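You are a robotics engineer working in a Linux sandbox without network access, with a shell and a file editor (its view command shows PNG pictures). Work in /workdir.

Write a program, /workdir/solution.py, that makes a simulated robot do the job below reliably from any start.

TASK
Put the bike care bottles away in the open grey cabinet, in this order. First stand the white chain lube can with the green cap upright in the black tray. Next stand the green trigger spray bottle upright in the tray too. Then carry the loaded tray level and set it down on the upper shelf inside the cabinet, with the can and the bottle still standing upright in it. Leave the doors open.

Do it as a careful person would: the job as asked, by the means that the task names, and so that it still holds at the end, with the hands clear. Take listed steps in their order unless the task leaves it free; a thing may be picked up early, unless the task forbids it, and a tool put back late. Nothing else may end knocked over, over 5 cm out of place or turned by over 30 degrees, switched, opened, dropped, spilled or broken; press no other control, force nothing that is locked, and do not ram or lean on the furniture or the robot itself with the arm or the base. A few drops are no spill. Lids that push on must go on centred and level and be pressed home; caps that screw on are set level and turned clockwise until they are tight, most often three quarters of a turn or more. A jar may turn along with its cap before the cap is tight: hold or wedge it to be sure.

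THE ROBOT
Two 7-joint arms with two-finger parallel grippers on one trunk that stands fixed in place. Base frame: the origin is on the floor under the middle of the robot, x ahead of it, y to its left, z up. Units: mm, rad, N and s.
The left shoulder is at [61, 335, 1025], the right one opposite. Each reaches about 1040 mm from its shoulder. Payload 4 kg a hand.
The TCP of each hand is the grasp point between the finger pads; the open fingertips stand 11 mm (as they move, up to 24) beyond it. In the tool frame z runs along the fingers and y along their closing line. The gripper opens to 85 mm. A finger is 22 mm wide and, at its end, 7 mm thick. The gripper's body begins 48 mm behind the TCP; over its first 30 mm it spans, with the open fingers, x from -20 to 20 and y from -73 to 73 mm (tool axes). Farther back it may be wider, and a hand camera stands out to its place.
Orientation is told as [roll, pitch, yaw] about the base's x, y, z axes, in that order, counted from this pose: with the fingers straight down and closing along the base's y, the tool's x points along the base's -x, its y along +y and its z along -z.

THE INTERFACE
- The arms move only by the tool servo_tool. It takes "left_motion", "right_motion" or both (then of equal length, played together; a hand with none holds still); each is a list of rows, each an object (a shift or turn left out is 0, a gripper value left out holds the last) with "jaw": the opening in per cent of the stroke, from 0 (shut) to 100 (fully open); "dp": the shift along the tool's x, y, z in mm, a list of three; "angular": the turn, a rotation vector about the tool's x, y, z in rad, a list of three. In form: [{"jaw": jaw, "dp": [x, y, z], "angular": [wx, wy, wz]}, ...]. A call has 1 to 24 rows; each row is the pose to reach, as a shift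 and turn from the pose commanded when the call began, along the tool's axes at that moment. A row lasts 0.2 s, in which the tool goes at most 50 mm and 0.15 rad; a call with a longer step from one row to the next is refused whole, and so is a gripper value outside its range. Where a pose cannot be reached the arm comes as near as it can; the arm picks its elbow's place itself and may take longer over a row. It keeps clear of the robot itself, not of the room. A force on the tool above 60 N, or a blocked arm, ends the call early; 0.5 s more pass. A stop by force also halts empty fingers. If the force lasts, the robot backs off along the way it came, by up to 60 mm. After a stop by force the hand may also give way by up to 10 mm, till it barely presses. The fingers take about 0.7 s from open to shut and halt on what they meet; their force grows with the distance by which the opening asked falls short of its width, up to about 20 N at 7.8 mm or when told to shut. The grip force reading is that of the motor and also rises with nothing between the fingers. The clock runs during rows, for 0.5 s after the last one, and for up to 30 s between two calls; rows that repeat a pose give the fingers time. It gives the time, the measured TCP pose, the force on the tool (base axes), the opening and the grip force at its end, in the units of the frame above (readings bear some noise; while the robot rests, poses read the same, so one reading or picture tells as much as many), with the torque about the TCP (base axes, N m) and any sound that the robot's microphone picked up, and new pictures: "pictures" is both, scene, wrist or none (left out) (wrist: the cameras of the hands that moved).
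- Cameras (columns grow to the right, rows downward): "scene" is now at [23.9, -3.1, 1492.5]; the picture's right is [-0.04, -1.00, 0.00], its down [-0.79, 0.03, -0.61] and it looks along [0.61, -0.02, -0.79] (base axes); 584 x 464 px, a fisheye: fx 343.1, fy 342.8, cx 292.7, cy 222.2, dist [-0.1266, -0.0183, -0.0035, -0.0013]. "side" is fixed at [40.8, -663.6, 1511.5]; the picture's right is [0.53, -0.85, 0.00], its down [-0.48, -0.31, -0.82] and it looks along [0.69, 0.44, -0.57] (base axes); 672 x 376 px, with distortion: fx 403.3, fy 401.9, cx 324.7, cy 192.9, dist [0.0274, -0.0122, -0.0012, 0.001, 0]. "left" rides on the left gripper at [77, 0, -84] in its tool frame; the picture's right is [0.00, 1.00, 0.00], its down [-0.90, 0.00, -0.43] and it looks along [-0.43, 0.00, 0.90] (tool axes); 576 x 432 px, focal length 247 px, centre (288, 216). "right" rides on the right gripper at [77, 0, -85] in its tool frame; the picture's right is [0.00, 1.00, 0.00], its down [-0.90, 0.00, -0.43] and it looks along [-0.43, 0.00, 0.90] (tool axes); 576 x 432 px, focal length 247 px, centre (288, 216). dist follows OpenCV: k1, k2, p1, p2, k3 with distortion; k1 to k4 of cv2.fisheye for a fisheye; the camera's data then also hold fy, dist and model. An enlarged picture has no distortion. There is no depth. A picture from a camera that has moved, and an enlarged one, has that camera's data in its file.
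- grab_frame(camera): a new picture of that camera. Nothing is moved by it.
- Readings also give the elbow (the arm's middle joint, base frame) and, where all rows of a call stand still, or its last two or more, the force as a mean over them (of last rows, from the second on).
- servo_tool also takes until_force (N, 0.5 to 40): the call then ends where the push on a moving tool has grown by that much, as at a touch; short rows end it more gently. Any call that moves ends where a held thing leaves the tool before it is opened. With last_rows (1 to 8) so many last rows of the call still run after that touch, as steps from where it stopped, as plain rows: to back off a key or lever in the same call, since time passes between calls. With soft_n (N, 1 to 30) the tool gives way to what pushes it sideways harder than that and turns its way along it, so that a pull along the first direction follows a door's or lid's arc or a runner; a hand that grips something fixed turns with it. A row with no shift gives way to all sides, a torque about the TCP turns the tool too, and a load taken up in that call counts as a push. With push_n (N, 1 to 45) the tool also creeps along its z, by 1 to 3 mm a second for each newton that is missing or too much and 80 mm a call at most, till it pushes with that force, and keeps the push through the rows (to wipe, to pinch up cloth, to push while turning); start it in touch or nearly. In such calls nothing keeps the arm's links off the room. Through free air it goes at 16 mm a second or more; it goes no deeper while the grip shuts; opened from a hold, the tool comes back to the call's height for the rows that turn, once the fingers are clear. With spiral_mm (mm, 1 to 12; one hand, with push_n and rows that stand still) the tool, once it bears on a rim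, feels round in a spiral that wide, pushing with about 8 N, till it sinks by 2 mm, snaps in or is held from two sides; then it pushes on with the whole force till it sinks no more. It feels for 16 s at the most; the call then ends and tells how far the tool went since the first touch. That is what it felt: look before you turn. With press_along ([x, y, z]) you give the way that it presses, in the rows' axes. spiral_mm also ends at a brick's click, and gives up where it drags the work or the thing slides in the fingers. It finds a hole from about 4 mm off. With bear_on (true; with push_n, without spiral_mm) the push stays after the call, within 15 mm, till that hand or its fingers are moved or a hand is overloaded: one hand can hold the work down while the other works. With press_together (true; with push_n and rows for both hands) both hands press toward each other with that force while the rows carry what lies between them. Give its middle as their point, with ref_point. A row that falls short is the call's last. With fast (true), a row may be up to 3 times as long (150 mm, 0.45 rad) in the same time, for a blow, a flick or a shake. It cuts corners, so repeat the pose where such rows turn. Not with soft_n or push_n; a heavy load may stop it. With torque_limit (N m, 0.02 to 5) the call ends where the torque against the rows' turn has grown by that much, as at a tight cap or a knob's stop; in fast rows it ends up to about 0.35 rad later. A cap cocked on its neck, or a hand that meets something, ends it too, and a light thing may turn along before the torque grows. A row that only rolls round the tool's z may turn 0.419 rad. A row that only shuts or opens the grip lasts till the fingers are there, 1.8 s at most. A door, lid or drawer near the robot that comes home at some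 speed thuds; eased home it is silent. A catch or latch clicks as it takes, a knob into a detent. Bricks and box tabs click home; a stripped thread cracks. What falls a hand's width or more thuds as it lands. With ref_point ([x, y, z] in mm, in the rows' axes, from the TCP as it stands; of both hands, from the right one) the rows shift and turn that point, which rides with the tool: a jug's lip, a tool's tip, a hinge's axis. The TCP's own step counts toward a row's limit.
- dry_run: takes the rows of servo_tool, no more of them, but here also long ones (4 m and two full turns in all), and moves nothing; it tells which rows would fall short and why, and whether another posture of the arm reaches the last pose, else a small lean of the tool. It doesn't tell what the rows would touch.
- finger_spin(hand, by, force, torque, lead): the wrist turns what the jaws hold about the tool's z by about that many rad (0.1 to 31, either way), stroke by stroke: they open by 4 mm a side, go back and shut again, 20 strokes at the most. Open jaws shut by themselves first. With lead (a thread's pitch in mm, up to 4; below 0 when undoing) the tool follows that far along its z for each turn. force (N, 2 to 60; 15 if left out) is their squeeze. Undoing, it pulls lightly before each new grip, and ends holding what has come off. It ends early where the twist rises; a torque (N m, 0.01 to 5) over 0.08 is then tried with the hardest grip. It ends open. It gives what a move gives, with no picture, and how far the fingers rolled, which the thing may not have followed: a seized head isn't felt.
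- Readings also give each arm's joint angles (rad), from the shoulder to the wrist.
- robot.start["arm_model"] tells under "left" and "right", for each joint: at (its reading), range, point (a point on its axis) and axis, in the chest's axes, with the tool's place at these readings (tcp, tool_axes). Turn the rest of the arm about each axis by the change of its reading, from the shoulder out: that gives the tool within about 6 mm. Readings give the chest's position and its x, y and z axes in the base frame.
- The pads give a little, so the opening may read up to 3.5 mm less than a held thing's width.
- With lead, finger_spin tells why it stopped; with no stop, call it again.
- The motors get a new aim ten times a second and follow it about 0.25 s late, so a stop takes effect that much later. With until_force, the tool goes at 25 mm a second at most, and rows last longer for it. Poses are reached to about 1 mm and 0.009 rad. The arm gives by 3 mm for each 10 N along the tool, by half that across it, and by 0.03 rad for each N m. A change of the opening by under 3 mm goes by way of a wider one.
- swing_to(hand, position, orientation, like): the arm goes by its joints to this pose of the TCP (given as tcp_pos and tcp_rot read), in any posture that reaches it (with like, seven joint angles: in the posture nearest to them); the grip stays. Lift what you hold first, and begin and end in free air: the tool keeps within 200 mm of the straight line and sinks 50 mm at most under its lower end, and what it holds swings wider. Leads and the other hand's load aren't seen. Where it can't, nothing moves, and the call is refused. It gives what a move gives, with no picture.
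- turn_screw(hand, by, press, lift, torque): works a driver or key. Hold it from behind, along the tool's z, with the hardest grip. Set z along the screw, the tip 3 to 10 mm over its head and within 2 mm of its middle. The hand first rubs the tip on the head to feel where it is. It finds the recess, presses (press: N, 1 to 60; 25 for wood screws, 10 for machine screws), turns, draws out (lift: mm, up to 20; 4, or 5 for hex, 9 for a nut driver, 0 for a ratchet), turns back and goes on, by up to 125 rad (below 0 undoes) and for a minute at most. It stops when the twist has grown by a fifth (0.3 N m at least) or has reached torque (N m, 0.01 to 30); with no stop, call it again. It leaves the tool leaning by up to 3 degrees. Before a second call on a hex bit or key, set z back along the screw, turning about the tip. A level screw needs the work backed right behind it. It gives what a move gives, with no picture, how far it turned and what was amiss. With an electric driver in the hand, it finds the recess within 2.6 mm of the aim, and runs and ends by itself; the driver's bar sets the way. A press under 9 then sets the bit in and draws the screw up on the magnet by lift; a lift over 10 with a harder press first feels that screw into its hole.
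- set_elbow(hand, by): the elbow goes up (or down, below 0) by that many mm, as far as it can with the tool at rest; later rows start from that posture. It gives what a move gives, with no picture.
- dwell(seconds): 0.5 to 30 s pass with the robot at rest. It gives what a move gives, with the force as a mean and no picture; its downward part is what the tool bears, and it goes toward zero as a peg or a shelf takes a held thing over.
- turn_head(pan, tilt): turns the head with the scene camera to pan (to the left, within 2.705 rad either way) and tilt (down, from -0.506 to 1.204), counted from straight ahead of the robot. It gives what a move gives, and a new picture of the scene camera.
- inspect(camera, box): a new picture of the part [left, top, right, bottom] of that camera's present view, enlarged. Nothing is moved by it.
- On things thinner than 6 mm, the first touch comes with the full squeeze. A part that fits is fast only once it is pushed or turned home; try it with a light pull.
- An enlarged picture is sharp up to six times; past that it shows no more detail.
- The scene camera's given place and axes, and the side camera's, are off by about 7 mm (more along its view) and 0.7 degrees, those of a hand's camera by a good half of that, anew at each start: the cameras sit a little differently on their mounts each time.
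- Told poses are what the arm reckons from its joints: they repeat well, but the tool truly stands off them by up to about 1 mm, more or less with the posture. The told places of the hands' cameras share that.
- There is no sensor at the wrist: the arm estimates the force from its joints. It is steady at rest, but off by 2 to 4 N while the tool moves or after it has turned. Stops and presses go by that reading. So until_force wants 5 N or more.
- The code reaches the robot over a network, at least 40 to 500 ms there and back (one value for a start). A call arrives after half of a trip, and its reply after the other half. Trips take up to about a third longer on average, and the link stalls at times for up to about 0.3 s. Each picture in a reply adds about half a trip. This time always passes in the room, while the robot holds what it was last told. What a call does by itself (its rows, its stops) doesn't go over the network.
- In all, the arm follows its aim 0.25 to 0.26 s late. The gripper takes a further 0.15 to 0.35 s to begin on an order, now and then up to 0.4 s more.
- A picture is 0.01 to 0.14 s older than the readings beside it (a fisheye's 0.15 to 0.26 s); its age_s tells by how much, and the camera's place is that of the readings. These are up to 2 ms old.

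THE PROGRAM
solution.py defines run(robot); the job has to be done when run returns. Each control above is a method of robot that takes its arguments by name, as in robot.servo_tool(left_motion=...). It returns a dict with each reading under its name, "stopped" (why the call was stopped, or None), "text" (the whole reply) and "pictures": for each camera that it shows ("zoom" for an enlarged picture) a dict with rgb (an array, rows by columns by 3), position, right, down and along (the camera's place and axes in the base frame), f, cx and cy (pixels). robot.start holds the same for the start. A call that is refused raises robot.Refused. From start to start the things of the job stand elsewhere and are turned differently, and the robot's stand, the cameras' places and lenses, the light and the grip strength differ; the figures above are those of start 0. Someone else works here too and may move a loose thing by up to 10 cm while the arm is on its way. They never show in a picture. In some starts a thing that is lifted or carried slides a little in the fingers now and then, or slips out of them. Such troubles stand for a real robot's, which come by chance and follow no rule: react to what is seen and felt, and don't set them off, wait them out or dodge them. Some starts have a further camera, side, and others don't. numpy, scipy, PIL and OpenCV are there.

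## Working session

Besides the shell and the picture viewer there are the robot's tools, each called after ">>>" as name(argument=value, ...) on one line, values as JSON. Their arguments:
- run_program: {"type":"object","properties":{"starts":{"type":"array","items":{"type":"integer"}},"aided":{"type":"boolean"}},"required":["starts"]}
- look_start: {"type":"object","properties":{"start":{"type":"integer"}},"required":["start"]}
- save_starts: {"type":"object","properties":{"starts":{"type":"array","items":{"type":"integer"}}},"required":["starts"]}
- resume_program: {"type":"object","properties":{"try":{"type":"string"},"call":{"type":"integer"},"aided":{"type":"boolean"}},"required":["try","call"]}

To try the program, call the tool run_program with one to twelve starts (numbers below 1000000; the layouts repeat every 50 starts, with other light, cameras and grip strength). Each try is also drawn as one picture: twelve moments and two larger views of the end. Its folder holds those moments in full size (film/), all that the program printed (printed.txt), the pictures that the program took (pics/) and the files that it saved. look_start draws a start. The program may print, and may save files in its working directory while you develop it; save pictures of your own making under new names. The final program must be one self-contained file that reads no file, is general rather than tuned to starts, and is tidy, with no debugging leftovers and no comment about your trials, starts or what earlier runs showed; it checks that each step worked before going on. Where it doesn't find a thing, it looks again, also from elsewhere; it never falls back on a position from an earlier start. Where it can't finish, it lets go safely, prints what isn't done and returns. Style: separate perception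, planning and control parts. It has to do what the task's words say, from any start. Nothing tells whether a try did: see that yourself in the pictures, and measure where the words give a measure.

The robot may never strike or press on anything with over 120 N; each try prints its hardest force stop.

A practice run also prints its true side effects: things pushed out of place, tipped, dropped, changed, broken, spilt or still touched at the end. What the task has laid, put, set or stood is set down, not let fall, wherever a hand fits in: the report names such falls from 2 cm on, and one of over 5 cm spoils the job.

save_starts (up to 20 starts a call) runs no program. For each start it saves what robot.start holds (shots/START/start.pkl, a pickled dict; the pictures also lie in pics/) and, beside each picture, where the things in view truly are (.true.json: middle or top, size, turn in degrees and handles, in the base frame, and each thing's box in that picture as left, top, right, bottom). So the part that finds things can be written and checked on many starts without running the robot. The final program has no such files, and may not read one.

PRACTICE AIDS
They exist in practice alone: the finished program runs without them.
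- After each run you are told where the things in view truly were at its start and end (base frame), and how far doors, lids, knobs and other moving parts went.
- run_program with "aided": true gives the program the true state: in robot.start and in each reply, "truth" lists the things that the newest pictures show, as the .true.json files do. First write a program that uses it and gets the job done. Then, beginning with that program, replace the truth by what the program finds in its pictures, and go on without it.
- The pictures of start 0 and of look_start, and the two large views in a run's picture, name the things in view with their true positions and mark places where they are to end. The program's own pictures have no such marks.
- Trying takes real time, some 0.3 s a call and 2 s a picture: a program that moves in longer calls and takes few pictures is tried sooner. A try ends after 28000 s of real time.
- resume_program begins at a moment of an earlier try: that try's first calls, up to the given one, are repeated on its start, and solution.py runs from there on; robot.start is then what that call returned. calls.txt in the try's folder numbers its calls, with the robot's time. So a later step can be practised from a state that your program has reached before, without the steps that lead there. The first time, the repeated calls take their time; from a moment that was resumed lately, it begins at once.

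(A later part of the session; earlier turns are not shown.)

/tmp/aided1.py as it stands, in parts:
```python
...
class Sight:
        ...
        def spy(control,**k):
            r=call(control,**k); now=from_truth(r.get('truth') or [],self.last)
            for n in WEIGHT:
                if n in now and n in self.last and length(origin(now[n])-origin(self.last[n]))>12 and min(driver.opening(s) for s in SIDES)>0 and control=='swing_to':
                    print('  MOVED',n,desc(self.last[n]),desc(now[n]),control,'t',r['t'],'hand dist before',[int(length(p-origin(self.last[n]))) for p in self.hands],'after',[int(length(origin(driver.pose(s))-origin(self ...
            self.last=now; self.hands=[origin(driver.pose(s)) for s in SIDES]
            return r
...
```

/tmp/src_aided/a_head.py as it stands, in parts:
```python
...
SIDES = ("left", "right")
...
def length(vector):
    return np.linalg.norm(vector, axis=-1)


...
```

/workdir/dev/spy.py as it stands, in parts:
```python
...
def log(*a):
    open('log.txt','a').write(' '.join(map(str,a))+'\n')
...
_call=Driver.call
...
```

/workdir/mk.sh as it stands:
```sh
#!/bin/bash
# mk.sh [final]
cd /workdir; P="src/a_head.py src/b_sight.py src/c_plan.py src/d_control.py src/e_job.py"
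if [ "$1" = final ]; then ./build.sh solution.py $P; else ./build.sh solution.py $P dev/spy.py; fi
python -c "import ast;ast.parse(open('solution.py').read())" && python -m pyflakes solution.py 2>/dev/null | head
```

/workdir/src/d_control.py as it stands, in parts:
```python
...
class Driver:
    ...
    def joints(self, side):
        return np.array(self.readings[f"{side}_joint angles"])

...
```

```bash
cd /workdir && cat src/c_plan.py
```

```text
# ======================================================================================
# Planning
# ======================================================================================
# Every candidate motion gets a comfort: 1 where all clearances and joint limits have the room
# that is wished for, 0 where one of them has none.

LINK_ROOM, HAND_ROOM, JOINT_ROOM = 36.0, 16.0, 0.22
SHOULDER_LIMIT, TORQUE_ROOM = 34.0, 4.0                     # N m
GOOD, DECENT, FAIR = 0.85, 0.62, 0.35
TRAY_OPENING, WALL_THICK, CARRY_STANDOFF = 26.0, 8.0, 65.0
CARRY_SPLAY = 5.5 * DEG         # the hands lean outward beyond the walls, to stay clear of the load
CARRY_LIFT = 26.0
# The way down the cabinet's front: the x of the tray's far rim, and the height of its foot.
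DESCENT = ((-22.0, TOP_Z + CARRY_LIFT), (-22.0, 825.0), (-4.0, 785.0), (-4.0, 625.0))
SHELF_PRISM = 1
EASY_POSTURE = np.array([-0.5, 0.5, -0.4, 1.6, 0.0, 0.0, 0.6])      # of either arm: elbow up and out, camera on top
HEAD, GAZE = np.array([24.0, 0.0, 1492.0]), np.array([-0.2, 0.0, 0.98])     # GAZE: past the fingers, in the tool frame

Grips = namedtuple("Grips", "tools costs opening width standoff")   # tools: in the thing's frame
Pick = namedtuple("Pick", "side joints grip")                       # joints: at the standoff
Route = namedtuple("Route", "poses comfort")                        # poses of the carried thing
Carry = namedtuple("Carry", "picks route")


def can_grips():
    """Round the can's body, below its cap."""
    azimuth, dip = grid(np.arange(0, 360, 15) * DEG, np.array([15, 26]) * DEG)
    tools = turn("z", azimuth) @ shift(-4, 0, 96) @ pointing(0, dip)
    return Grips(tools, 0 * dip, STROKE, 66.0, 95.0)


def bottle_grips():
    """On the bottle's broad sides, from either end or up to well off its long axis."""
    end, offset, dip = grid([0, np.pi], np.arange(-45, 46, 7.5) * DEG, np.array([10, 16, 23]) * DEG)
    tools = turn("z", end + offset) @ shift(-3, 0, 78) @ pointing(0, dip)
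    body = hand_balls(60.0)[FINGER_BALLS:]
    room = prism_distance(carried(tools, body[:, :3]), thing_prisms("bottle", np.eye(4))[2:]) - body[:, 3]
    clear = room.min(-1) > 12                               # of the trigger and the nozzle
    return Grips(tools[clear], 0.6 * np.abs(offset[clear]), STROKE, 58.0, 105.0)


def wall_grips(wall, lean, splay=0.0, flip=0.0, along=0.0):
    """Pinching a wall of the tray; wall counts quarter turns from the one at +y."""
    distance = np.where(np.asarray(wall) % 2, TRAY_WALL[0], TRAY_WALL[1])
    return (turn("z", wall * np.pi / 2) @ shift(along, distance, 24) @ turn("x", -WALL_SLOPE)
            @ turn("y", -lean) @ turn("x", -splay) @ pointing(0, np.pi / 2) @ turn("z", flip) @ shift(0, 0, -11))


def rim_grips():
    """One hand on any wall of the empty tray."""
    wall, lean, flip = grid(range(4), np.arange(-50, 51, 12.5) * DEG, [0, np.pi])
    return Grips(wall_grips(wall, lean, flip=flip), 0.05 * (wall % 2), 34.0, WALL_THICK, 75.0)


def carry_grips(side, balance):
    """One hand on each long wall, at the load's centre of mass, leaning toward -x."""
    lean = np.arange(16, 49, 4) * DEG
    if side == "left":
        tools = wall_grips(0, lean, CARRY_SPLAY, 0.0, balance)
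    else:
        tools = wall_grips(2, -lean, CARRY_SPLAY, np.pi, -balance)
    return Grips(tools, 0.1 * np.abs(lean - 26 * DEG), TRAY_OPENING, WALL_THICK, CARRY_STANDOFF)


def either_way(tray):
    return tray @ turn("z", np.array([0, np.pi]))


def tray_extent(yaw):
    """How far the turned tray reaches along x."""
    return TRAY_HALF[0] * np.cos(yaw) + TRAY_HALF[1] * np.abs(np.sin(yaw))


def backed(tool, distance):
    return tool @ shift(0, 0, -distance)


def sampled(poses, step=30.0, angle=0.1):
    """Closely spaced poses along the straight ways through a list of poses or stacks of them."""
    poses = np.broadcast_arrays(*poses)
    pieces = [poses[0][None]]
    for a, b in zip(poses, poses[1:]):
        distance, spin = gap(a, b)
        count = int(np.ceil(max(distance.max() / step, spin.max() / angle, 1)))
        pieces.append(between(a, b, np.arange(1, count + 1) / count))
    return np.concatenate(pieces)


def prism_distance(points, prisms):
    """The distance of each point (..., 3) from the nearest prism."""
    flat = points.reshape(-1, 3).T.astype(np.float32)
    nearest = np.full(flat.shape[1], np.inf, np.float32)
    for pose, half, radius in prisms:
        local = inverse(pose).astype(np.float32)
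        over = np.abs(local[:3, :3] @ flat + local[:3, 3:]) - np.float32(half - [radius, radius, 0])[:, None]
        x, y, z = np.maximum(over, 0) ** 2
        nearest = np.minimum(nearest, np.maximum(np.sqrt(x + y) - np.float32(radius), 0) ** 2 + z)
    return np.sqrt(nearest).reshape(points.shape[:-1])


def ball_distance(points, centres, radii):
    """The distance of each point (..., P, 3) from the nearest of the balls (..., B, 3)."""
    nearest = np.full(points.shape[:-1], np.inf)
    for i, radius in enumerate(radii):
        offset = points - centres[..., i, None, :]
        nearest = np.minimum(nearest, np.sqrt(np.einsum("...i,...i", offset, offset)) - radius)
    return nearest


GRIPS = {"can": can_grips(), "bottle": bottle_grips(), "tray": rim_grips()}
LIFT = {"can": 62.0, "bottle": 62.0, "tray": 14.0}          # how high over the top each is moved


class Planner:
    """Finds motions for one state of the robot and the room. It moves nothing."""

    def __init__(self, arms, joints, openings, things, clutter, failed):
        self.arms, self.joints, self.openings = arms, joints, openings
        self.failed, self.seed = failed, len(failed)            # for each setback, the picks that led to it
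        self.things, self.clutter = things, clutter
        self.cabinet = things["cabinet"]
        base = np.eye(4)
        self.fixed = furniture_prisms(self.cabinet) + list(clutter) + [
            prism(base, (-95, 171), (-465, 465), (712, 741)),           # the robot's plate,
            prism(base, (-110, 110), (-110, 110), (0, 712), 110),       # its column,
            prism(base, (-85, -25), (-30, 30), (741, 1400), 30),        # its neck
            prism(base, (-140, 75), (-110, 110), (1400, 1580), 90)]     # and its head
        self.posts = {side: prism(shift(*arm.shoulder[:2]), (-52, 52), (-52, 52), (741, 1075), 52)
                      for side, arm in arms.items()}

    def imagining(self, **things):
        """A planner for the same robot with some things standing elsewhere."""
        return Planner(self.arms, self.joints, self.openings, {**self.things, **things}, self.clutter, self.failed)

    # ---- judging postures and paths

    def loose_prisms(self, without=()):
        """The room that the loose things take up; one that is not found yet may be anywhere on the top."""
        if any(name not in self.things for name in WEIGHT):
            return [prism(self.cabinet, (0, TOP_DEPTH), (-TOP_HALF, TOP_HALF), (TOP_Z, TOP_Z + BOTTLE_HEIGHT))]
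        return [p for name in WEIGHT if name not in without for p in thing_prisms(name, self.things[name])]

    def comfort(self, side, joints, opening, without=(), alone=False, berth=0.0):
        """Comfort of each posture.

        without names the things that are in hand. alone means that the other arm shares their weight and is
        checked elsewhere. berth is extra room to keep from the loose things.
        """
        arm, other = self.arms[side], SIDES[side == "left"]
        centres, radii = arm.balls(joints, opening)
        room = np.minimum(prism_distance(centres, self.fixed + [self.posts[other]]),
                          prism_distance(centres, self.loose_prisms(without)) - berth)
        outer = centres[..., UPPER_ARM_BALLS + 4:, :]
        room[..., UPPER_ARM_BALLS + 4:] = np.minimum(room[..., UPPER_ARM_BALLS + 4:], np.minimum(
            prism_distance(outer, [self.posts[side]]), ball_distance(outer, centres[..., :4:2, :], radii[:4:2])))
        if not alone:
            far_centres, far_radii = self.arms[other].balls(self.joints[other], self.openings[other])
            room = np.minimum(room, ball_distance(centres, far_centres[::2], far_radii[::2] + 12))
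        wished = np.where(np.arange(len(radii)) < len(LINK_BALLS) - 2, LINK_ROOM, HAND_ROOM)
        ratios = (room - radii) / wished
        ratios[..., len(LINK_BALLS):len(LINK_BALLS) + 2] += 0.6         # fingertips work close to things
        load = sum(WEIGHT[name] for name in without) / (2 if alone else 1)
        strength = (SHOULDER_LIMIT - arm.shoulder_torque(joints, load)) / TORQUE_ROOM
        return np.minimum(np.minimum(ratios.min(-1), arm.slack(joints) / JOINT_ROOM), np.minimum(strength, 1.0))

    def reach_comfort(self, side, tools):
        """A quick upper bound on the comfort at tool poses, from where the wrist has to be."""
        arm = self.arms[side]
        wrist = arm.wrist_reach(tools)
        reach = length(wrist)
        forearm = np.stack([wrist, wrist - 55 * unit(wrist)]) + arm.shoulder
        room = np.minimum(*prism_distance(forearm, self.fixed)) - 48
        return np.minimum(np.minimum((reach - 243) / 65, (731 - reach) / 18), np.minimum(room / LINK_ROOM, 1.0))

    def load_comfort(self, name, poses, prisms):
        balls = thing_balls(name)
        room = prism_distance(carried(poses, balls[:, :3]), prisms) - balls[:, 3]
        return np.minimum(room.min(-1) / HAND_ROOM, 1.0)

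    def trace(self, side, joints, tools):
        """The postures that servoing through the tool poses (T, N) leads to, and which ones get through."""
        path, through = [], np.ones(len(joints), bool)
        for tool in tools:
            following, met = self.arms[side].track(joints, tool, 2)
            through &= met & (np.abs(following - joints).max(-1) < 0.4)
            path.append(joints := following)
        return np.array(path), through

    def follow(self, side, joints, tools, opening, without=(), alone=False):
        """The joint paths along tool poses (T, N), and the least comfort on each."""
        path, through = self.trace(side, joints, tools)
        comfort = np.full(len(joints), -1.0)
        if through.any():
            comfort[through] = self.comfort(side, path[:, through], opening, without, alone).min(0)
        return path, comfort

    def effort(self, side, joints):
        """A cost for postures far from the present and the easy one, near a failed one, or with upright upper arm."""
        far = np.abs(joints - self.joints[side]) + np.abs(joints - EASY_POSTURE)
        tried = sum(np.exp(-length(joints - pick.joints)) for picks in self.failed for pick in picks if pick.side == side)
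        return 0.012 * far.sum(-1) + 0.4 * tried + np.maximum(0.2 - np.abs(joints[..., 1]), 0)

    # ---- moving an empty hand

    def transit(self, side, goal):
        """Postures to swing through on the way to a goal posture, or None."""
        arm, start, rng = self.arms[side], self.joints[side], np.random.default_rng(self.seed)
        ends = np.array([start, goal])
        for berth, count in ((45, 0), (45, 120), (20, 160), (0, 200), (0, 400)):
            scatter = rng.uniform(0.1, 0.7, (count, 1)) * rng.normal(size=(count, 7))
            stops = np.clip(start + rng.beta(0.6, 0.6, (count, 1)) * (goal - start) + scatter, arm.low + 0.3, arm.high - 0.3)
            stops = np.vstack([ends, stops[np.abs(stops[:, 1]) > 0.15]])
            firsts = np.flatnonzero(self.clear_swings(side, start, stops, ends, berth))
            lasts = np.flatnonzero(self.clear_swings(side, stops, goal, ends, berth))
            first, last = grid(firsts, lasts)
            ways = np.stack([stops[0 * first], stops[first], stops[last], stops[0 * last + 1]], 1)
            strides = length(np.diff(ways, axis=1))
            costs = (strides + 0.3 * (strides > 0)).sum(1)
            tried = best_first(-costs - 1.5 * rng.random(len(costs)) * (strides[:, 1] > 0), 200)
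            clear = tried[self.clear_swings(side, ways[tried, 1], ways[tried, 2], ends, berth)]
            if len(clear):
                best = clear[costs[clear].argmin()]
                return list(ways[best, 1:][strides[best] > 0]) or [goal]
        return None

    def clear_swings(self, side, starts, goals, ends, berth):
        """Which swings have room all the way; near the transit's ends, no more is asked than there is."""
        starts, goals = np.broadcast_arrays(starts, goals)
        at_ends = self.comfort(side, ends, self.openings[side], berth=berth)
        clear = np.ones(len(starts), bool)
        for steps in (4, 11, 47):
            if clear.any():
                path = np.linspace(starts[clear], goals[clear], steps)
                needed = np.minimum((at_ends - 0.1 + (1.5 + berth / 10) * length(path[..., None, :] - ends)).min(-1), 0.98)
                clear[clear] = (self.comfort(side, path, self.openings[side], berth=berth) >= needed).all(0)
        return clear

    def legs(self, side, way):
        """A transit cut into legs that get shorter toward its end, to look again after each."""
        corners = np.array([self.joints[side], *way])
        marks = np.linspace(0, len(way), 40 * len(way) + 1)
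        path = np.array([np.interp(marks, np.arange(len(corners)), column) for column in corners.T]).T
        steps = length(np.diff(origin(self.arms[side].forward(path)[0]), axis=0))
        left = np.append(np.cumsum(steps[::-1])[::-1], 0)
        cuts = [np.argmax(left < rest) for rest in (230, 110) if left[0] > rest + 70]
        kept = np.union1d(np.flatnonzero(marks % 1 == 0)[1:], cuts).astype(int)
        return [list(leg) for leg in np.split(path[kept], np.searchsorted(kept, cuts) + 1) if len(leg)]

    def retreat(self, side):
        """The tool pose to which a straight move takes the hand farthest from everything, or None."""
        arm, joints, opening = self.arms[side], self.joints[side], self.openings[side]
        tool = arm.forward(joints)[0]
        back, up, aside = grid([0, 60, 120, 180], [0, 50, 100], [-50, 0, 50])
        ends = self.cabinet @ shift(-back, aside, up) @ inverse(self.cabinet) @ tool
        path, through = self.trace(side, np.tile(joints, (len(ends), 1)), sampled([tool, ends], 20.0))
        comfort = self.comfort(side, path, opening)
        safe = through & (comfort.min(0) >= np.minimum(comfort[0] - 0.05, GOOD))
        score = self.comfort(side, path[-1], opening, berth=60.0) - (back + up + np.abs(aside)) / 2000
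        return ends[np.where(safe, score, -np.inf).argmax()] if safe.any() else None

    def way_to_lookout(self, side, elsewhere=False):
        """The transit to a posture that leaves the head a free view while the hand's camera sees the top, or None."""
        arm, outward = self.arms[side], 1 if side == "left" else -1
        joints = EASY_POSTURE + np.random.default_rng(self.seed).normal(0, 0.65, (12000, 7))
        joints = joints[arm.slack(joints) > 0.3]
        tools = arm.forward(joints)[0]
        view = origin(self.cabinet @ shift(200, 60 * outward, TOP_Z + 50)) - origin(tools)
< truncated lines 268-292 >
... index, ready, ready, comfort
        way_in = sampled([backed(tools[index], grips.standoff), tools[index]])
        path, on_way = self.follow(side, ready, way_in, grips.opening, (name, *without), alone)
        comfort = np.minimum(comfort, on_way)
        return tuple(a[comfort > FAIR] for a in (index, ready, path[-1], comfort))

    def hover_poses(self, name, goals, detour):
        """The thing's poses from start to goals, lifted above the top, with a detour to the side."""
        start = self.things[name]
        first, last = at_height(start, TOP_Z + LIFT[name]), at_height(goals, TOP_Z + LIFT[name])
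        before = last
        if name == "bottle" and length(origin(first) - origin(last)).min() > 40:    # it comes in toward the can
            away = (origin(goals) - origin(self.things["can"])) * [1, 1, 0]
            before = from_parts(origin(last) + unit(away) * np.clip(110 - length(away), 0, 30)[:, None],
                                last[..., :3, :3])
        sideways = np.cross(unit(origin(before) - origin(first)), [0, 0, 1]) * detour
        middle = shift(*np.moveaxis(sideways, -1, 0)) @ between(first, before, [0.2, 0.8])
        return np.broadcast_arrays(start, first, *middle, before, last, goals)

    def routes(self, side, name, joints, holds, goals, detour):
        """Comfort of carrying the thing from each hold to the goal beside it, and of letting go there."""
        poses, grips = self.hover_poses(name, goals, detour), GRIPS[name]
        comfort = self.reach_comfort(side, np.array(poses) @ holds).min(0)
        around = self.loose_prisms([name]) + self.fixed[2:5]
        comfort = np.minimum(comfort, self.load_comfort(name, sampled(poses[1:-2], 20, 0.3), around).min(0) + 0.2)
        live = np.flatnonzero(comfort > FAIR)
        if len(live):
            tools = sampled([pose[live] @ holds[live] for pose in poses])
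            path, on_way = self.follow(side, joints[live], tools, grips.width, [name])
            way_out = sampled([tools[-1], backed(tools[-1], grips.standoff)])
            _, leaving = self.follow(side, path[-1], way_out, grips.opening, [name])
            comfort[live] = np.minimum(comfort[live], np.minimum(on_way, leaving))
        return np.array(poses), comfort

    def best_route(self, side, name, joints, holds, goals, costs):
        """The best of the paired holds and goals: (its index, its route, its score), or None."""
        best = None
        costs = costs + 0.04 * gap(self.things[name], goals)[1]
        for detour in (0, 70, -70, 140, -140, 220, -220):
            poses, comfort = self.routes(side, name, joints, holds, goals, detour)
            score = np.where(comfort > FAIR, comfort - costs - abs(detour) / 2000, -np.inf)
            i = score.argmax()
            if comfort[i] > FAIR and (best is None or score[i] > best[2]):
                best = i, Route(list(poses[:, i]), comfort[i]), score[i]
            if best and best[1].comfort > GOOD:
                break
        return best

    def transfer(self, name, goals):
        """The best pick from which the thing can be put at one of the goals: (pick, route), or None."""
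        grips, options = GRIPS[name], []
        for side in SIDES:
            index, ready, holding, comfort = self.approaches(side, name, grips)
            costs = grips.costs[index] + self.effort(side, ready) + 1 - comfort
            pick, goal = grid(np.arange(len(index)), np.arange(len(goals)))
            costs = costs[pick]
            bound = self.reach_comfort(side, raised(goals[goal], LIFT[name]) @ grips.tools[index[pick]])
            spin = gap(self.things[name], goals)[1][goal]
            variety = 0.15 * np.random.default_rng(self.seed).random(len(pick))
            keep = best_first(bound - costs - 0.04 * spin - variety, 260)
            keep = keep[bound[keep] > FAIR]
            pick, goal = pick[keep], goal[keep]
            found = len(keep) and self.best_route(side, name, holding[pick], grips.tools[index[pick]],
                                                  goals[goal], costs[keep])
            if found:
                i, route, score = pick[found[0]], found[1], found[2]
                options.append((score, Pick(side, ready[i], grips.tools[index[i]]),
                                route._replace(comfort=min(route.comfort, comfort[i]))))
        return max(options, key=lambda option: option[0])[1:] if options else None

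    def onward(self, side, name, hold, goals):
        """The route for a thing that is already in the hand, or None."""
        count = len(goals)
        found = self.best_route(side, name, np.tile(self.joints[side], (count, 1)), np.tile(hold, (count, 1, 1)),
                                goals, np.zeros(count))
        return found and found[1]

    def up_to_rim(self, name, path):
        """The path as far as the last pose beside the tray, or all of it if it starts there."""
        over = np.abs(origin(inverse(self.things["tray"]) @ path)[:, :2]) - TRAY_HALF
        beside = length(np.maximum(over, 0)) > 55
        if name == "tray" or beside.all() or not beside.any():
            return path
        last = np.flatnonzero(beside)[-1]
        return path if gap(path[0], path[last])[0] < 25 else path[:last + 1]

    def spot_nearby(self, name):
        """The held thing's pose above the nearest spot where it can stand, on the top or in the tray."""
        shifts = level_shifts(self.cabinet, 130, 5)
        poses = shift(*shifts.T) @ self.things[name]
        balls, standing = thing_balls(name), at_height(poses, TOP_Z + TRAY_FLOOR)
        foot = balls[balls[:, 2] < 40]
        on_top = np.abs(carried(inverse(self.cabinet) @ standing, foot[:, :3])[..., :2] - [TOP_DEPTH / 2, 0])
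        in_tray = np.abs(carried(inverse(self.things["tray"]) @ standing, foot[:, :3])[..., :2])
        inside = (in_tray + foot[:, 3:] < FLOOR_HALF).all((1, 2))
        room = np.where(inside, self.load_comfort(name, standing, self.loose_prisms([name, "tray"])),
                        self.load_comfort(name, standing, self.loose_prisms([name])))
        free = (room > 0.4) & (on_top + foot[:, 3:] < [TOP_DEPTH / 2, TOP_HALF]).all((1, 2))
        return poses[(length(shifts) + 1000 * ~free).argmin()]

    # ---- carrying the tray in both hands

    def balance(self):
        """The x of the loaded tray's centre of mass, in its own frame."""
        places = [origin(inverse(self.things["tray"]) @ self.things[name])[0] for name in WEIGHT]
        return np.average(places, weights=list(WEIGHT.values()))

    def tray_ways(self, grips):
        """Likely ways (T, N) for the tray down the cabinet's front and onto the shelf, and a score for each."""
        y, yaw = grid(np.arange(-200, 261, 20), np.arange(-45, 46, 15) * DEG)
        descents = np.array([placed(x - tray_extent(yaw), y, z, yaw) for x, z in DESCENT])
        descents, down = self.promising(descents, grips, 0.25 * np.abs(yaw))
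        inset, y, yaw = grid([0, 8], np.arange(-220, 221, 15), np.array([-20, -10, 0, 10, 20, 30, 45]) * DEG)
        x = SHELF_FRONT + inset + tray_extent(yaw)
        entries = np.array([placed(-40, y, SHELF_Z + CARRY_LIFT + 8, yaw), placed(x, y, SHELF_Z + CARRY_LIFT, yaw),
                            placed(x, y, SHELF_Z, yaw)])
        entries, inward = self.promising(entries, grips, 0.6 * np.abs(yaw) + 0.1 * (inset == 0))
        first, second = grid(np.arange(descents.shape[1]), np.arange(entries.shape[1]))
        ways = np.concatenate([descents[:, first], entries[:, second]])
        comfort = np.minimum(down[first], inward[second]).max(-1).min(-1)
        distance, spin = gap(descents[-1, first], entries[0, second])
        score = comfort - distance / 2500 - 0.1 * spin + 0.03 * np.random.default_rng(self.seed).random(len(comfort))
        return ways[:, comfort > 0], score[comfort > 0]

    def promising(self, stretches, grips, costs):
        """The best of some stretches (T, N) of the tray's way, and a rating for each hand's every grip."""
        stretches = self.cabinet @ stretches
        trays = sampled(list(stretches), 70.0)
        around = [p for i, p in enumerate(self.fixed) if i != SHELF_PRISM]
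        fit = np.minimum(self.load_comfort("tray", trays, around).min(0) + 0.4, 1.0)
        reach = np.stack([self.reach_comfort(side, trays[:, :, None] @ grips[side].tools).min(0)
                          for side in SIDES], 1)
        rating = np.minimum(reach, fit[:, None, None]) - costs[:, None, None]
        keep = best_first(rating.max(-1).min(-1) + 0.5 * rating.mean(-1).min(-1), 50)
        return stretches[:, keep], rating[keep]

    def carry(self, attempts=24, enough=GOOD):
        """Both hands' picks and the tray's route to the shelf, or None."""
        start, load = self.things["tray"], ("can", "bottle")
        grips = {side: carry_grips(side, self.balance()) for side in SIDES}
        entries = {side: self.approaches(side, "tray", grips[side], load, alone=True) for side in SIDES}
        if not all(len(entry[0]) for entry in entries.values()):
            return None
        best, (ways, scores) = None, self.tray_ways(grips)
        for _ in range(min(attempts, len(scores))):
            i = scores.argmax()
            found = self.paired([start, raised(start, CARRY_LIFT), *ways[:, i]], grips, entries)
            comfort = found.route.comfort if found else FAIR - 0.1
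            if found and (best is None or comfort > best.route.comfort):
                best = found
            if comfort > enough:
                break
            distance, spin = gap(ways[:, i, None], ways)
            scores -= 0.5 * (1 - comfort) * np.exp(-distance / 60 - spin / 0.2).mean(0)     # like ways fare alike
            scores[i] = -np.inf
        return best

    def paired(self, poses, grips, entries):
        """The pair of picks that takes the tray through the poses most comfortably, or None."""
        trays, tracks = sampled(poses), {}
        for side in SIDES:
            index, ready, holding, comfort = entries[side]
            tools = trays[:, None] @ grips[side].tools[index]
            tools = np.concatenate([tools, sampled([tools[-1], backed(tools[-1], grips[side].standoff)])[1:]])
            path, on_way = self.follow(side, holding, tools, grips[side].opening, WEIGHT, alone=True)
            comfort = np.minimum(np.minimum(comfort, on_way), self.links_comfort(side, path[:len(trays)], trays))
            score = comfort - grips[side].costs[index] - 0.5 * self.effort(side, ready)
            keep = [i for i in best_first(score, 8) if comfort[i] > FAIR]
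            if not keep:
                return None
            tracks[side] = keep, comfort[keep], score[keep], self.arms[side].balls(path[:, keep], grips[side].opening)
        (_, left_comfort, left_score, (left, radii)), (_, right_comfort, right_score, (right, _)) = tracks.values()
        left, right = np.broadcast_arrays(left[:, :, None], right[:, None])
        apart = np.minimum((ball_distance(left, right, radii) - radii).min((0, -1)) / LINK_ROOM, 1.0)
        comfort = np.minimum(np.minimum.outer(left_comfort, right_comfort), apart)
        pair = np.unravel_index((comfort + 0.5 * np.add.outer(left_score, right_score)).argmax(), comfort.shape)
        if comfort[pair] <= FAIR:
            return None
        picks = {}
        for side, k in zip(SIDES, pair):
            i = tracks[side][0][k]
            picks[side] = Pick(side, entries[side][1][i], grips[side].tools[entries[side][0][i]])
        return Carry(picks, Route(poses, comfort[pair]))

    def links_comfort(self, side, path, trays):
        """How well the arm's links keep clear of what stands in the tray, along joint paths (T, N)."""
        centres, radii = self.arms[side].balls(path, TRAY_OPENING)
        links = slice(len(LINK_BALLS) - 2)
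        as_at_start = carried((self.things["tray"] @ inverse(trays))[:, None], centres[..., links, :])
        return (prism_distance(as_at_start, self.loose_prisms(["tray"])) - radii[links]).min((0, -1)) / LINK_ROOM

    # ---- where the tray is loaded

    def loading_places(self):
        """Tray poses near the front of the top, the most promising first, and no two much alike."""
        x, y, yaw = grid(np.arange(105, 266, 20), np.arange(-160, 241, 20), np.arange(-30, 46, 15) * DEG)
        places = np.concatenate([self.things["tray"][None], self.cabinet @ placed(x, y, TOP_Z, yaw)])
        local = inverse(self.cabinet) @ places
        balls = thing_balls("tray")
        room = (prism_distance(carried(places, balls[:, :3]), self.loose_prisms(["tray"])) - balls[:, 3]).min(-1)
        distance, spin = gap(self.things["tray"], places)
        reach = np.min([self.reach_comfort(side, raised(places, CARRY_LIFT)[:, None] @ carry_grips(side, 0.0).tools[2:6])
                        for side in SIDES], (0, 2))
        score = (np.minimum(room / 50, reach) - 0.25 * np.abs(yaw_of(local)) - origin(local)[:, 0] / 1000
                 - np.abs(origin(local)[:, 1] - 50) / 1200 - distance / 4000 - 0.03 * spin)
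        score[0] += 0.35
        usable = (room > 22) & (reach > FAIR)
        while usable.any():
            place = places[np.where(usable, score, -np.inf).argmax()]
            distance, spin = gap(place, places)
            usable &= distance + 150 * spin > 55
            yield place

    def seats(self, name):
        """The poses in which the can may stand in the tray's far half, or the bottle before it."""
        tray = self.things["tray"]
        if name == "can":
            return tray @ placed(CAN_SEAT, 0, TRAY_FLOOR, np.arange(0, 360, 15) * DEG)
        can_front = origin(inverse(tray) @ self.things["can"])[0] - CAN_RADIUS
        return tray @ placed((can_front - FLOOR_HALF[0]) / 2, 0, TRAY_FLOOR, np.array([0, np.pi]))

    def loading_place(self):
        """The best tray pose found from which the rest of the job can be done, or None."""
        rated = []
        for place in itertools.islice(self.loading_places(), 10):
            rated.append((self.rate_place(place), place))
            if rated[-1][0] > DECENT:
                break
        comfort, place = max(rated, key=lambda pair: pair[0], default=(0, None))
        return place if comfort > FAIR else None

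    def rate_place(self, place):
        """The least comfort of bringing the tray to a place, loading it there and gripping it."""
        planner, comfort = self, 1.0
        for name in ("tray", "can", "bottle"):
            goals = either_way(place) if name == "tray" else planner.seats(name)
            if name != "tray" or not np.allclose(place, self.things["tray"]):
                plan = planner.transfer(name, goals)
                if not plan:
                    return 0.0
                comfort = min(comfort, plan[1].comfort)
            planner = planner.imagining(**{name: goals[0]})
        carry = planner.carry(12, min(comfort, DECENT))
        return min(comfort, carry.route.comfort) if carry else 0.0
```

```bash
cd /workdir && cat src/d_control.py dev/spy.py dev/state.py; ./mk.sh; wc -l solution.py
```

```text
# ======================================================================================
# Control
# ======================================================================================

BRISK, STEADY, GENTLE, CREEP = 40.0, 24.0, 12.0, 2.5        # mm in one row of the servo
TURN_PER_MM, MAX_ROWS = 0.0035, 24
TOUCH_FORCE = 6.0


def eased(count):
    """Fractions of a move for this many rows, which begin and end slowly."""
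    row = np.arange(count)
    speed = np.minimum(np.minimum(row + 1, count - row) / 3, 1)
    return np.cumsum(speed) / speed.sum()


class Driver:
    """Moves the robot and keeps its latest readings."""

    def __init__(self, robot):
        self.robot = robot
        self.readings = dict(robot.start)
        self.arms = {side: Arm(robot.start, side) for side in SIDES}

    def call(self, control, **arguments):
        reply = getattr(self.robot, control)(**arguments)
        self.readings.update(reply)
        return reply

    def pose(self, side):
        rotation = Rotation.from_euler("xyz", self.readings[f"{side}_tcp_rot"]).as_matrix()
        return from_parts(self.readings[f"{side}_tcp_pos"], rotation @ TOOL_DOWN)

    def joints(self, side):
        return np.array(self.readings[f"{side}_joint angles"])

    def opening(self, side):
        return float(np.clip(self.readings[f"{side}_grip_width"], 0, STROKE))

    def set_jaws(self, openings):
        """Open or shut the hands; an opening of 0 grips with the full force."""
        self.call("servo_tool", **{f"{side}_motion": [{"jaw": min(100 * opening / STROKE, 100.0)}]
                                   for side, opening in openings.items()})

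    def rows(self, side, poses):
        steps = inverse(self.pose(side)) @ poses
        return [{"dp": move.tolist(), "angular": spin.tolist()}
                for move, spin in zip(origin(steps), rotation_vector(steps))]

    def glide(self, paths, pace, until_force=None):
        """Servo the hands together through their tool poses. Tells whether a force stopped them."""
        poses = np.stack([[self.pose(side), *path] for side, path in paths.items()], 1)
        distance, spin = gap(poses[:-1], poses[1:])
        marks = np.append(0, np.cumsum(np.maximum(distance, spin / TURN_PER_MM).max(1) / pace + 1e-6))
        calls = int(np.ceil(marks[-1] / (MAX_ROWS - 2)))
        share = marks[-1] / calls
        guard = {"until_force": until_force} if until_force else {}
        for done in range(calls):
            places = np.interp((done + eased(int(np.ceil(share)) + 2)) * share, marks, np.arange(len(marks)))
            pieces = np.minimum(places.astype(int), len(marks) - 2)
            stops = np.array([between(poses[i], poses[i + 1], place - i) for i, place in zip(pieces, places)])
            motions = {f"{side}_motion": self.rows(side, stops[:, k]) for k, side in enumerate(paths)}
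            stopped = self.call("servo_tool", **motions, **guard)["stopped"]
            if stopped and until_force:
                return True
            missed = max(gap(self.pose(side), stops[-1, k])[0] for k, side in enumerate(paths))
            if stopped or missed > 12:
                raise Setback(f"a move ended {missed:.0f} mm short ({stopped})")
        return False

    def swing(self, side, postures):
        """Go by the joints through these postures, in pieces along which the tool stays near a line."""
        arm = self.arms[side]
        pending = list(postures)
        while pending:
            start, goal = self.joints(side), pending[0]
            tools = arm.forward(np.linspace(start, goal, 12))[0]
            bow = origin(tools) - np.linspace(origin(tools[0]), origin(tools[-1]), 12)
            if length(bow).max() < 70 and bow[:, 2].min() > -20 and self.swing_once(side, tools[-1], goal):
                pending.pop(0)
            elif length(goal - start) > 0.3 and len(pending) < 12:
                pending.insert(0, (start + goal) / 2)
            else:
                raise Setback("the arm finds no way to swing")

    def swing_once(self, side, tool, joints):
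        orientation = Rotation.from_matrix(tool[:3, :3] @ TOOL_DOWN).as_euler("xyz")
        try:
            reply = self.call("swing_to", hand=side, position=origin(tool).tolist(),
                              orientation=orientation.tolist(), like=joints.tolist())
        except self.robot.Refused:
            return False
        if reply["stopped"] or length(self.joints(side) - joints) > 0.5:
            raise Setback(f"a swing went astray ({reply['stopped']})")
        return True
# dev only: records looks and logs
import pickle,time
np.set_printoptions(precision=1,suppress=True,linewidth=200)
def desc(T,C=np.eye(4)):
    T=inverse(C)@T; return '(%.0f %.0f %.0f %.0f t%.0f)'%(*origin(T),yaw_of(T)/DEG,tilt_of(T)/DEG)
LOG=[]
def log(*a):
    open('log.txt','a').write(' '.join(map(str,a))+'\n')
_digest=Sight.digest
def digest(self,pictures,held):
    d=self.driver; guess=dict(self.things); t=time.process_time()
    before=dict(known=dict(self.known),cov=self.covariance.copy(),mounts=dict(self.mounts),pads=set(self.pads_found))
    _digest(self,pictures,held); LOG.append(0); C=self.things['cabinet']
    pics={c:{**p,'rgb':cv2.imencode('.jpg',p['rgb'],[cv2.IMWRITE_JPEG_QUALITY,97,cv2.IMWRITE_JPEG_SAMPLING_FACTOR,cv2.IMWRITE_JPEG_SAMPLING_FACTOR_444])[1]} for c,p in pictures.items()}
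    pickle.dump(dict(pics=pics,guess=guess,after=dict(self.things),held=list(held),before=before,clutter=self.clutter,readings={k:v for k,v in d.readings.items() if k not in('pictures','text','truth')}),open('look%03d.pkl'%len(LOG),'wb'))
    log('%3d t%.0f %.1fs'%(len(LOG),d.readings['t'],time.process_time()-t),'w %.0f %.0f'%(d.opening('left'),d.opening('right')),*['%s%s%s %.2f'%(n[:3],'*' if n in held else '',desc(self.things[n],C if n!='cabinet' else np.eye(4)),self.support(n)) for n in self.things])
Sight.digest=digest
def wrap(cls,name,show=lambda a,r:''):
    f=getattr(cls,name)
    def g(self,*a,**k):
        if cls is Job: log('>',name,*[x for x in a if isinstance(x,str)])
        t=time.process_time(); r=f(self,*a,**k)
        if cls is not Job: log('  ',name,'%.1fs'%(time.process_time()-t),show(self,a,r))
        return r
    setattr(cls,name,g)
for n in('survey','move','take','carry_tray','let_go','withdraw','release'): wrap(Job,n)
wrap(Planner,'loading_place',lambda s,a,r: r is not None and desc(r,s.cabinet))
wrap(Planner,'carry',lambda s,a,r: r and ('%.2f'%r.route.comfort,desc(r.route.poses[-1],s.cabinet)))
wrap(Planner,'transfer',lambda s,a,r: r and (a[0],r[0].side,'%.2f'%r[1].comfort))
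_print=print
def print(*a): _print(*a); log('!!',*a)
_check=Job.check_hold
def check(self):
    r=_check(self)
    if abs(r)>4: print('   slid',self.held,'%.0f'%r,'look',len(LOG))
    return r
Job.check_hold=check
_call=Driver.call
def call(self,control,**k):
    r=_call(self,control,**k)
    if r.get('stopped') and not k.get('until_force'): log('   stopped',control,r['stopped'])
    if 'thud' in r['text'] or 'sound' in r['text']: log('   sound',[l for l in r['text'].split('\n') if 'thud' in l or 'sound' in l])
    return r
Driver.call=call
import sys,os; sys.path.insert(0,'/workdir')
from mont import mont
for f in ('src/a_head.py','dev/tr.py','src/b_sight.py','src/c_plan.py','src/d_control.py','src/e_job.py'): exec(compile(open('/workdir/'+f).read(),f,'exec'))
class FakeRobot: pass
def state(d,k):
    r=pickle.load(open(f'/workdir/runs/{d}/look{k:03d}.pkl','rb')); R=FakeRobot(); R.start=load(int(d.split('start')[-1])%50)[0]
    J=Job(R); J.driver.readings.update(r['readings']); J.things.update(r['after']); S=J.sight; S.clutter=r['clutter']
    b=r['before']; S.mounts.update(b['mounts']); S.pads_found=b['pads']
    r['pictures']={c:{**p,'rgb':cv2.imdecode(p['rgb'],1)} for c,p in r['pics'].items()}
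    return J,r
def redo(d,k):
    J,r=state(d,k); S=J.sight; S.things.clear(); S.things.update(r['guess']); S.known=r['before']['known']; S.covariance=r['before']['cov']
    S.digest(r['pictures'],r['held']); return J,r
exec('def overlay'+open('/workdir/dev/replay.py').read().split('def overlay')[1].split('def err')[0])
1762 solution.py
```

```bash
cd /workdir && python - <<'E'
s=open('dev/spy.py').read()
s=s.replace("""    if r.get('stopped') and""","""    if control=='swing_to':
        j=self.joints(k['hand']); e=length(j-np.array(k['like']))
        if e>0.2 or r.get('stopped'): log('   swing off %.2f'%e,k['hand'],'from',np.round(j0[k['hand']],2).tolist(),'like',np.round(k['like'],2).tolist(),'got',np.round(j,2).tolist(),r['text'][:300].replace('\\n',' | '))
    if r.get('stopped') and""")
s=s.replace("    r=_call(self,control,**k)\n","    j0={s:self.joints(s) for s in SIDES}\n    r=_call(self,control,**k)\n")
open('dev/spy.py','w').write(s)
E
./mk.sh; sed -n 262,295p src/c_plan.py
```

```text
        """The transit to a posture that leaves the head a free view while the hand's camera sees the top, or None."""
        arm, outward = self.arms[side], 1 if side == "left" else -1
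        joints = EASY_POSTURE + np.random.default_rng(self.seed).normal(0, 0.65, (12000, 7))
        joints = joints[arm.slack(joints) > 0.3]
        tools = arm.forward(joints)[0]
        view = origin(self.cabinet @ shift(200, 60 * outward, TOP_Z + 50)) - origin(tools)
        aim = np.arccos(np.clip((unit(view) * (tools[:, :3, :3] @ GAZE)).sum(1), -1, 1))
        aside = outward * origin(inverse(self.cabinet) @ tools)[:, 1]
        score = (-np.maximum(aim - 0.25, 0) - np.abs(length(view) - 560) / 1000 - np.maximum(400 - aside, 0) / 400
                 + 0.3 * tools[:, 2, 0] - 2 * self.effort(side, joints))
        if elsewhere:
            score -= gap(arm.forward(self.joints[side])[0], tools)[0] < 150
        keep = best_first(score, 300)
        joints, comfort = joints[keep], self.comfort(side, joints[keep], STROKE, berth=80.0)
        sights = carried(self.cabinet, origin(shift(*grid([0, 400], np.linspace(-340, 340, 5), [TOP_Z, TOP_Z + 200]))))
        centres, radii = arm.balls(joints, STROKE)
        hiding = np.array([blocked(HEAD, sights, np.column_stack([balls, radii + 25]), ()).mean() for balls in centres])
        ranked = best_first(score[keep] + comfort - 3 * hiding, 4)
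        return next(filter(None, (self.transit(side, joints[i]) for i in ranked if comfort[i] > FAIR)), None)

    # ---- picking a thing up and putting it down

    def approaches(self, side, name, grips, without=(), alone=False):
        """All ways into the grips: (grip's index, joints at the standoff, joints in the grip, comfort)."""
        tools = self.things[name] @ grips.tools
        usable = np.flatnonzero(self.reach_comfort(side, tools) > FAIR)
        index, ready = self.arms[side].postures(backed(tools[usable], grips.standoff))
        comfort = self.comfort(side, ready, grips.opening, without, alone)
        index, ready, comfort = usable[index][comfort > FAIR], ready[comfort > FAIR], comfort[comfort > FAIR]
        if not len(index):
            return index, ready, ready, comfort
        way_in = sampled([backed(tools[index], grips.standoff), tools[index]])
        path, on_way = self.follow(side, ready, way_in, grips.opening, (name, *without), alone)
        comfort = np.minimum(comfort, on_way)
```

>>> run_program(starts=[100,101,102,104])

```text
start 100: the program ran to its end; ended at 235 s after 155 calls; force stops 0; side effects: none; picture: runs/018_start100/film.png
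truly, at the start (base frame, mm): chain lube can middle [851.0, -21.0, 981.0], turned -170.0 degrees; gear tray top [637.0, -148.0, 903.0], turned 110.0 degrees; bike cleaner bottle middle [875.0, -400.0, 1012.0], turned -172.0 degrees; gear tray middle [637.0, -148.0, 917.0], turned 110.0 degrees; top garage cabinet shelf top [777.0, -120.0, 482.0], turned -90.0 degrees; grease remover jug middle [790.0, 550.0, 1094.0], turned -90.0 degrees; lid middle [790.0, 550.0, 1220.0], turned -90.0 degrees; top tool cabinet drawer middle [662.0, 750.0, 872.0], slid to 0.0 (shut 0.0, open 375.0); second tool cabinet drawer middle [662.0, 750.0, 779.0], slid to 0.0 (shut 0.0, open 375.0)
truly, at the end (base frame, mm): chain lube can middle [728.0, -94.0, 567.0], turned 164.0 degrees; gear tray top [682.0, -84.0, 485.0], turned 78.0 degrees; bike cleaner bottle middle [654.0, -79.0, 598.0], turned 167.0 degrees; gear tray middle [682.0, -84.0, 499.0], turned 78.0 degrees; top garage cabinet shelf top [777.0, -120.0, 482.0], turned -90.0 degrees; bike cleaner bottle trigger middle [684.0, -86.0, 666.0], turned to -0.0 degrees (shut 0.0, open 20.0); lid middle [728.0, -94.0, 639.0], turned 164.0 degrees; masking tape middle [826.0, -224.0, 494.0], turned -88.0 degrees; funnel middle [864.0, -7.0, 544.0], turned -96.0 degrees; left garage cabinet door middle [369.0, 265.0, 470.0], turned to 105.0 degrees (shut 0.0, open 105.0); right garage cabinet door middle [369.0, -506.0, 470.0], turned to 105.0 degrees (shut 0.0, open 105.0)
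truly, parts that move: top tool cabinet drawer slides from 0 (shut) to 375 (open) mm: 0 at the start, 0 to 0 on the way, 0 at the end; second tool cabinet drawer slides from 0 (shut) to 375 (open) mm: 0 at the start, 0 to 0 on the way, 0 at the end; bike cleaner bottle trigger turns from 0 (shut) to 20 (open) degrees: -0 at the start, -0 to -0 on the way, -0 at the end; left garage cabinet door turns from 0 (shut) to 105 (open) degrees: 105 at the start, 105 to 105 on the way, 105 at the end; right garage cabinet door turns from 0 (shut) to 105 (open) degrees: 105 at the start, 105 to 105 on the way, 105 at the end
Setback: a swing went astray (None).
The loaded tray stands on the upper shelf.

start 101: the program ran to its end; ended at 291 s after 182 calls; force stops 0; side effects: none; picture: runs/018_start101/film.png
truly, at the start (base frame, mm): chain lube can middle [658.0, 191.0, 981.0], turned -57.0 degrees; gear tray top [717.0, -33.0, 903.0], turned 32.0 degrees; bike cleaner bottle middle [761.0, -310.0, 1012.0], turned -58.0 degrees; gear tray middle [717.0, -33.0, 917.0], turned 32.0 degrees; top garage cabinet shelf top [777.0, -120.0, 482.0], turned -90.0 degrees; bike cleaner bottle trigger middle [745.0, -284.0, 1080.0], turned to -0.0 degrees (shut 0.0, open 20.0)
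truly, at the end (base frame, mm): chain lube can middle [712.0, -108.0, 567.0], turned -57.0 degrees; gear tray top [666.0, -111.0, 485.0], turned 90.0 degrees; bike cleaner bottle middle [623.0, -109.0, 598.0], turned 1.0 degrees; gear tray middle [666.0, -111.0, 499.0], turned 90.0 degrees; top garage cabinet shelf top [777.0, -120.0, 482.0], turned -90.0 degrees; bike cleaner bottle trigger middle [592.0, -109.0, 666.0], turned to -0.0 degrees (shut 0.0, open 20.0); lid middle [712.0, -108.0, 639.0], turned -57.0 degrees; masking tape middle [826.0, -224.0, 494.0], turned -88.0 degrees; funnel middle [836.0, 104.0, 544.0], turned -96.0 degrees; left garage cabinet door middle [369.0, 265.0, 470.0], turned to 105.0 degrees (shut 0.0, open 105.0); right garage cabinet door middle [369.0, -506.0, 470.0], turned to 105.0 degrees (shut 0.0, open 105.0)
truly, parts that move: bike cleaner bottle trigger turns from 0 (shut) to 20 (open) degrees: -0 at the start, -0 to -0 on the way, -0 at the end; right garage cabinet door turns from 0 (shut) to 105 (open) degrees: 105 at the start, 105 to 105 on the way, 105 at the end; left garage cabinet door turns from 0 (shut) to 105 (open) degrees: 105 at the start, 105 to 105 on the way, 105 at the end
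The loaded tray stands on the upper shelf.

start 102: the program ran to its end; ended at 274 s after 193 calls; force stops 0; side effects: none; picture: runs/018_start102/film.png
truly, at the start (base frame, mm): chain lube can middle [662.0, 133.0, 981.0], turned -67.0 degrees; gear tray top [855.0, 58.0, 903.0], turned -110.0 degrees; bike cleaner bottle middle [640.0, -201.0, 1012.0], turned -23.0 degrees; gear tray middle [855.0, 58.0, 917.0], turned -110.0 degrees; top garage cabinet shelf top [777.0, -120.0, 482.0], turned -90.0 degrees; bike cleaner bottle trigger middle [612.0, -189.0, 1080.0], turned to -0.0 degrees (shut 0.0, open 20.0); lid middle [662.0, 133.0, 1053.0], turned -67.0 degrees
truly, at the end (base frame, mm): chain lube can middle [728.0, -110.0, 567.0], turned -106.0 degrees; gear tray top [682.0, -101.0, 485.0], turned -100.0 degrees; bike cleaner bottle middle [638.0, -90.0, 598.0], turned -10.0 degrees; gear tray middle [682.0, -101.0, 499.0], turned -100.0 degrees; top garage cabinet shelf top [777.0, -120.0, 482.0], turned -90.0 degrees; bike cleaner bottle trigger middle [608.0, -85.0, 666.0], turned to -0.0 degrees (shut 0.0, open 20.0); lid middle [728.0, -110.0, 639.0], turned -106.0 degrees; masking tape middle [826.0, -224.0, 494.0], turned -88.0 degrees; funnel middle [870.0, -7.0, 544.0], turned -96.0 degrees; left garage cabinet door middle [369.0, 265.0, 470.0], turned to 105.0 degrees (shut 0.0, open 105.0); right garage cabinet door middle [369.0, -506.0, 470.0], turned to 105.0 degrees (shut 0.0, open 105.0)
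truly, parts that move: bike cleaner bottle trigger turns from 0 (shut) to 20 (open) degrees: -0 at the start, -0 to -0 on the way, -0 at the end; top tool cabinet drawer slides from 0 (shut) to 375 (open) mm: 0 at the start, 0 to 0 on the way, 0 at the end; left garage cabinet door turns from 0 (shut) to 105 (open) degrees: 105 at the start, 105 to 105 on the way, 105 at the end; right garage cabinet door turns from 0 (shut) to 105 (open) degrees: 105 at the start, 105 to 105 on the way, 105 at the end
   slid tray -4 look 7
The loaded tray stands on the upper shelf.

start 104: the program ran to its end; ended at 248 s after 168 calls; force stops 0; side effects: lubricant can tipped; cleaner tipped; lubricant can on the floor; lubricant can/cap on the floor; cleaner on the floor; gear tray was dropped, not set down; picture: runs/018_start104/film.png
truly, at the start (base frame, mm): chain lube can middle [789.0, 120.0, 981.0], turned -48.0 degrees; gear tray top [767.0, -80.0, 903.0], turned -114.0 degrees; bike cleaner bottle middle [812.0, -321.0, 1012.0], turned -157.0 degrees; gear tray middle [767.0, -80.0, 917.0], turned -114.0 degrees; top garage cabinet shelf top [777.0, -120.0, 482.0], turned -90.0 degrees; lid middle [789.0, 120.0, 1053.0], turned -48.0 degrees
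truly, at the end (base frame, mm): chain lube can middle [208.0, -191.0, 33.0], turned 140.0 degrees; gear tray top [523.0, 126.0, 56.0], turned -89.0 degrees; bike cleaner bottle middle [358.0, 98.0, 22.0], turned 15.0 degrees; gear tray middle [515.0, 126.0, 68.0], turned -89.0 degrees; top garage cabinet shelf top [777.0, -120.0, 482.0], turned -90.0 degrees; grease remover jug middle [790.0, 550.0, 1094.0], turned -90.0 degrees; lid middle [790.0, 550.0, 1220.0], turned -90.0 degrees
truly, parts that move: bike cleaner bottle trigger turns from 0 (shut) to 20 (open) degrees: -0 at the start, -0 to -0 on the way, -0 at the end; left garage cabinet door turns from 0 (shut) to 105 (open) degrees: 105 at the start, 105 to 105 on the way, 105 at the end; right garage cabinet door turns from 0 (shut) to 105 (open) degrees: 105 at the start, 105 to 105 on the way, 105 at the end
Setback: a move ended 92 mm short (stopped in row 14 (left hand): the held thing left the tool; the commanded pose is now the measured one).
Stopping: the can and the bottle and the tray cannot be found standing on the cabinet.
Not done: the can is not seen standing in the tray; the bottle is not seen standing in the tray; the tray is not seen on the shelf.
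```

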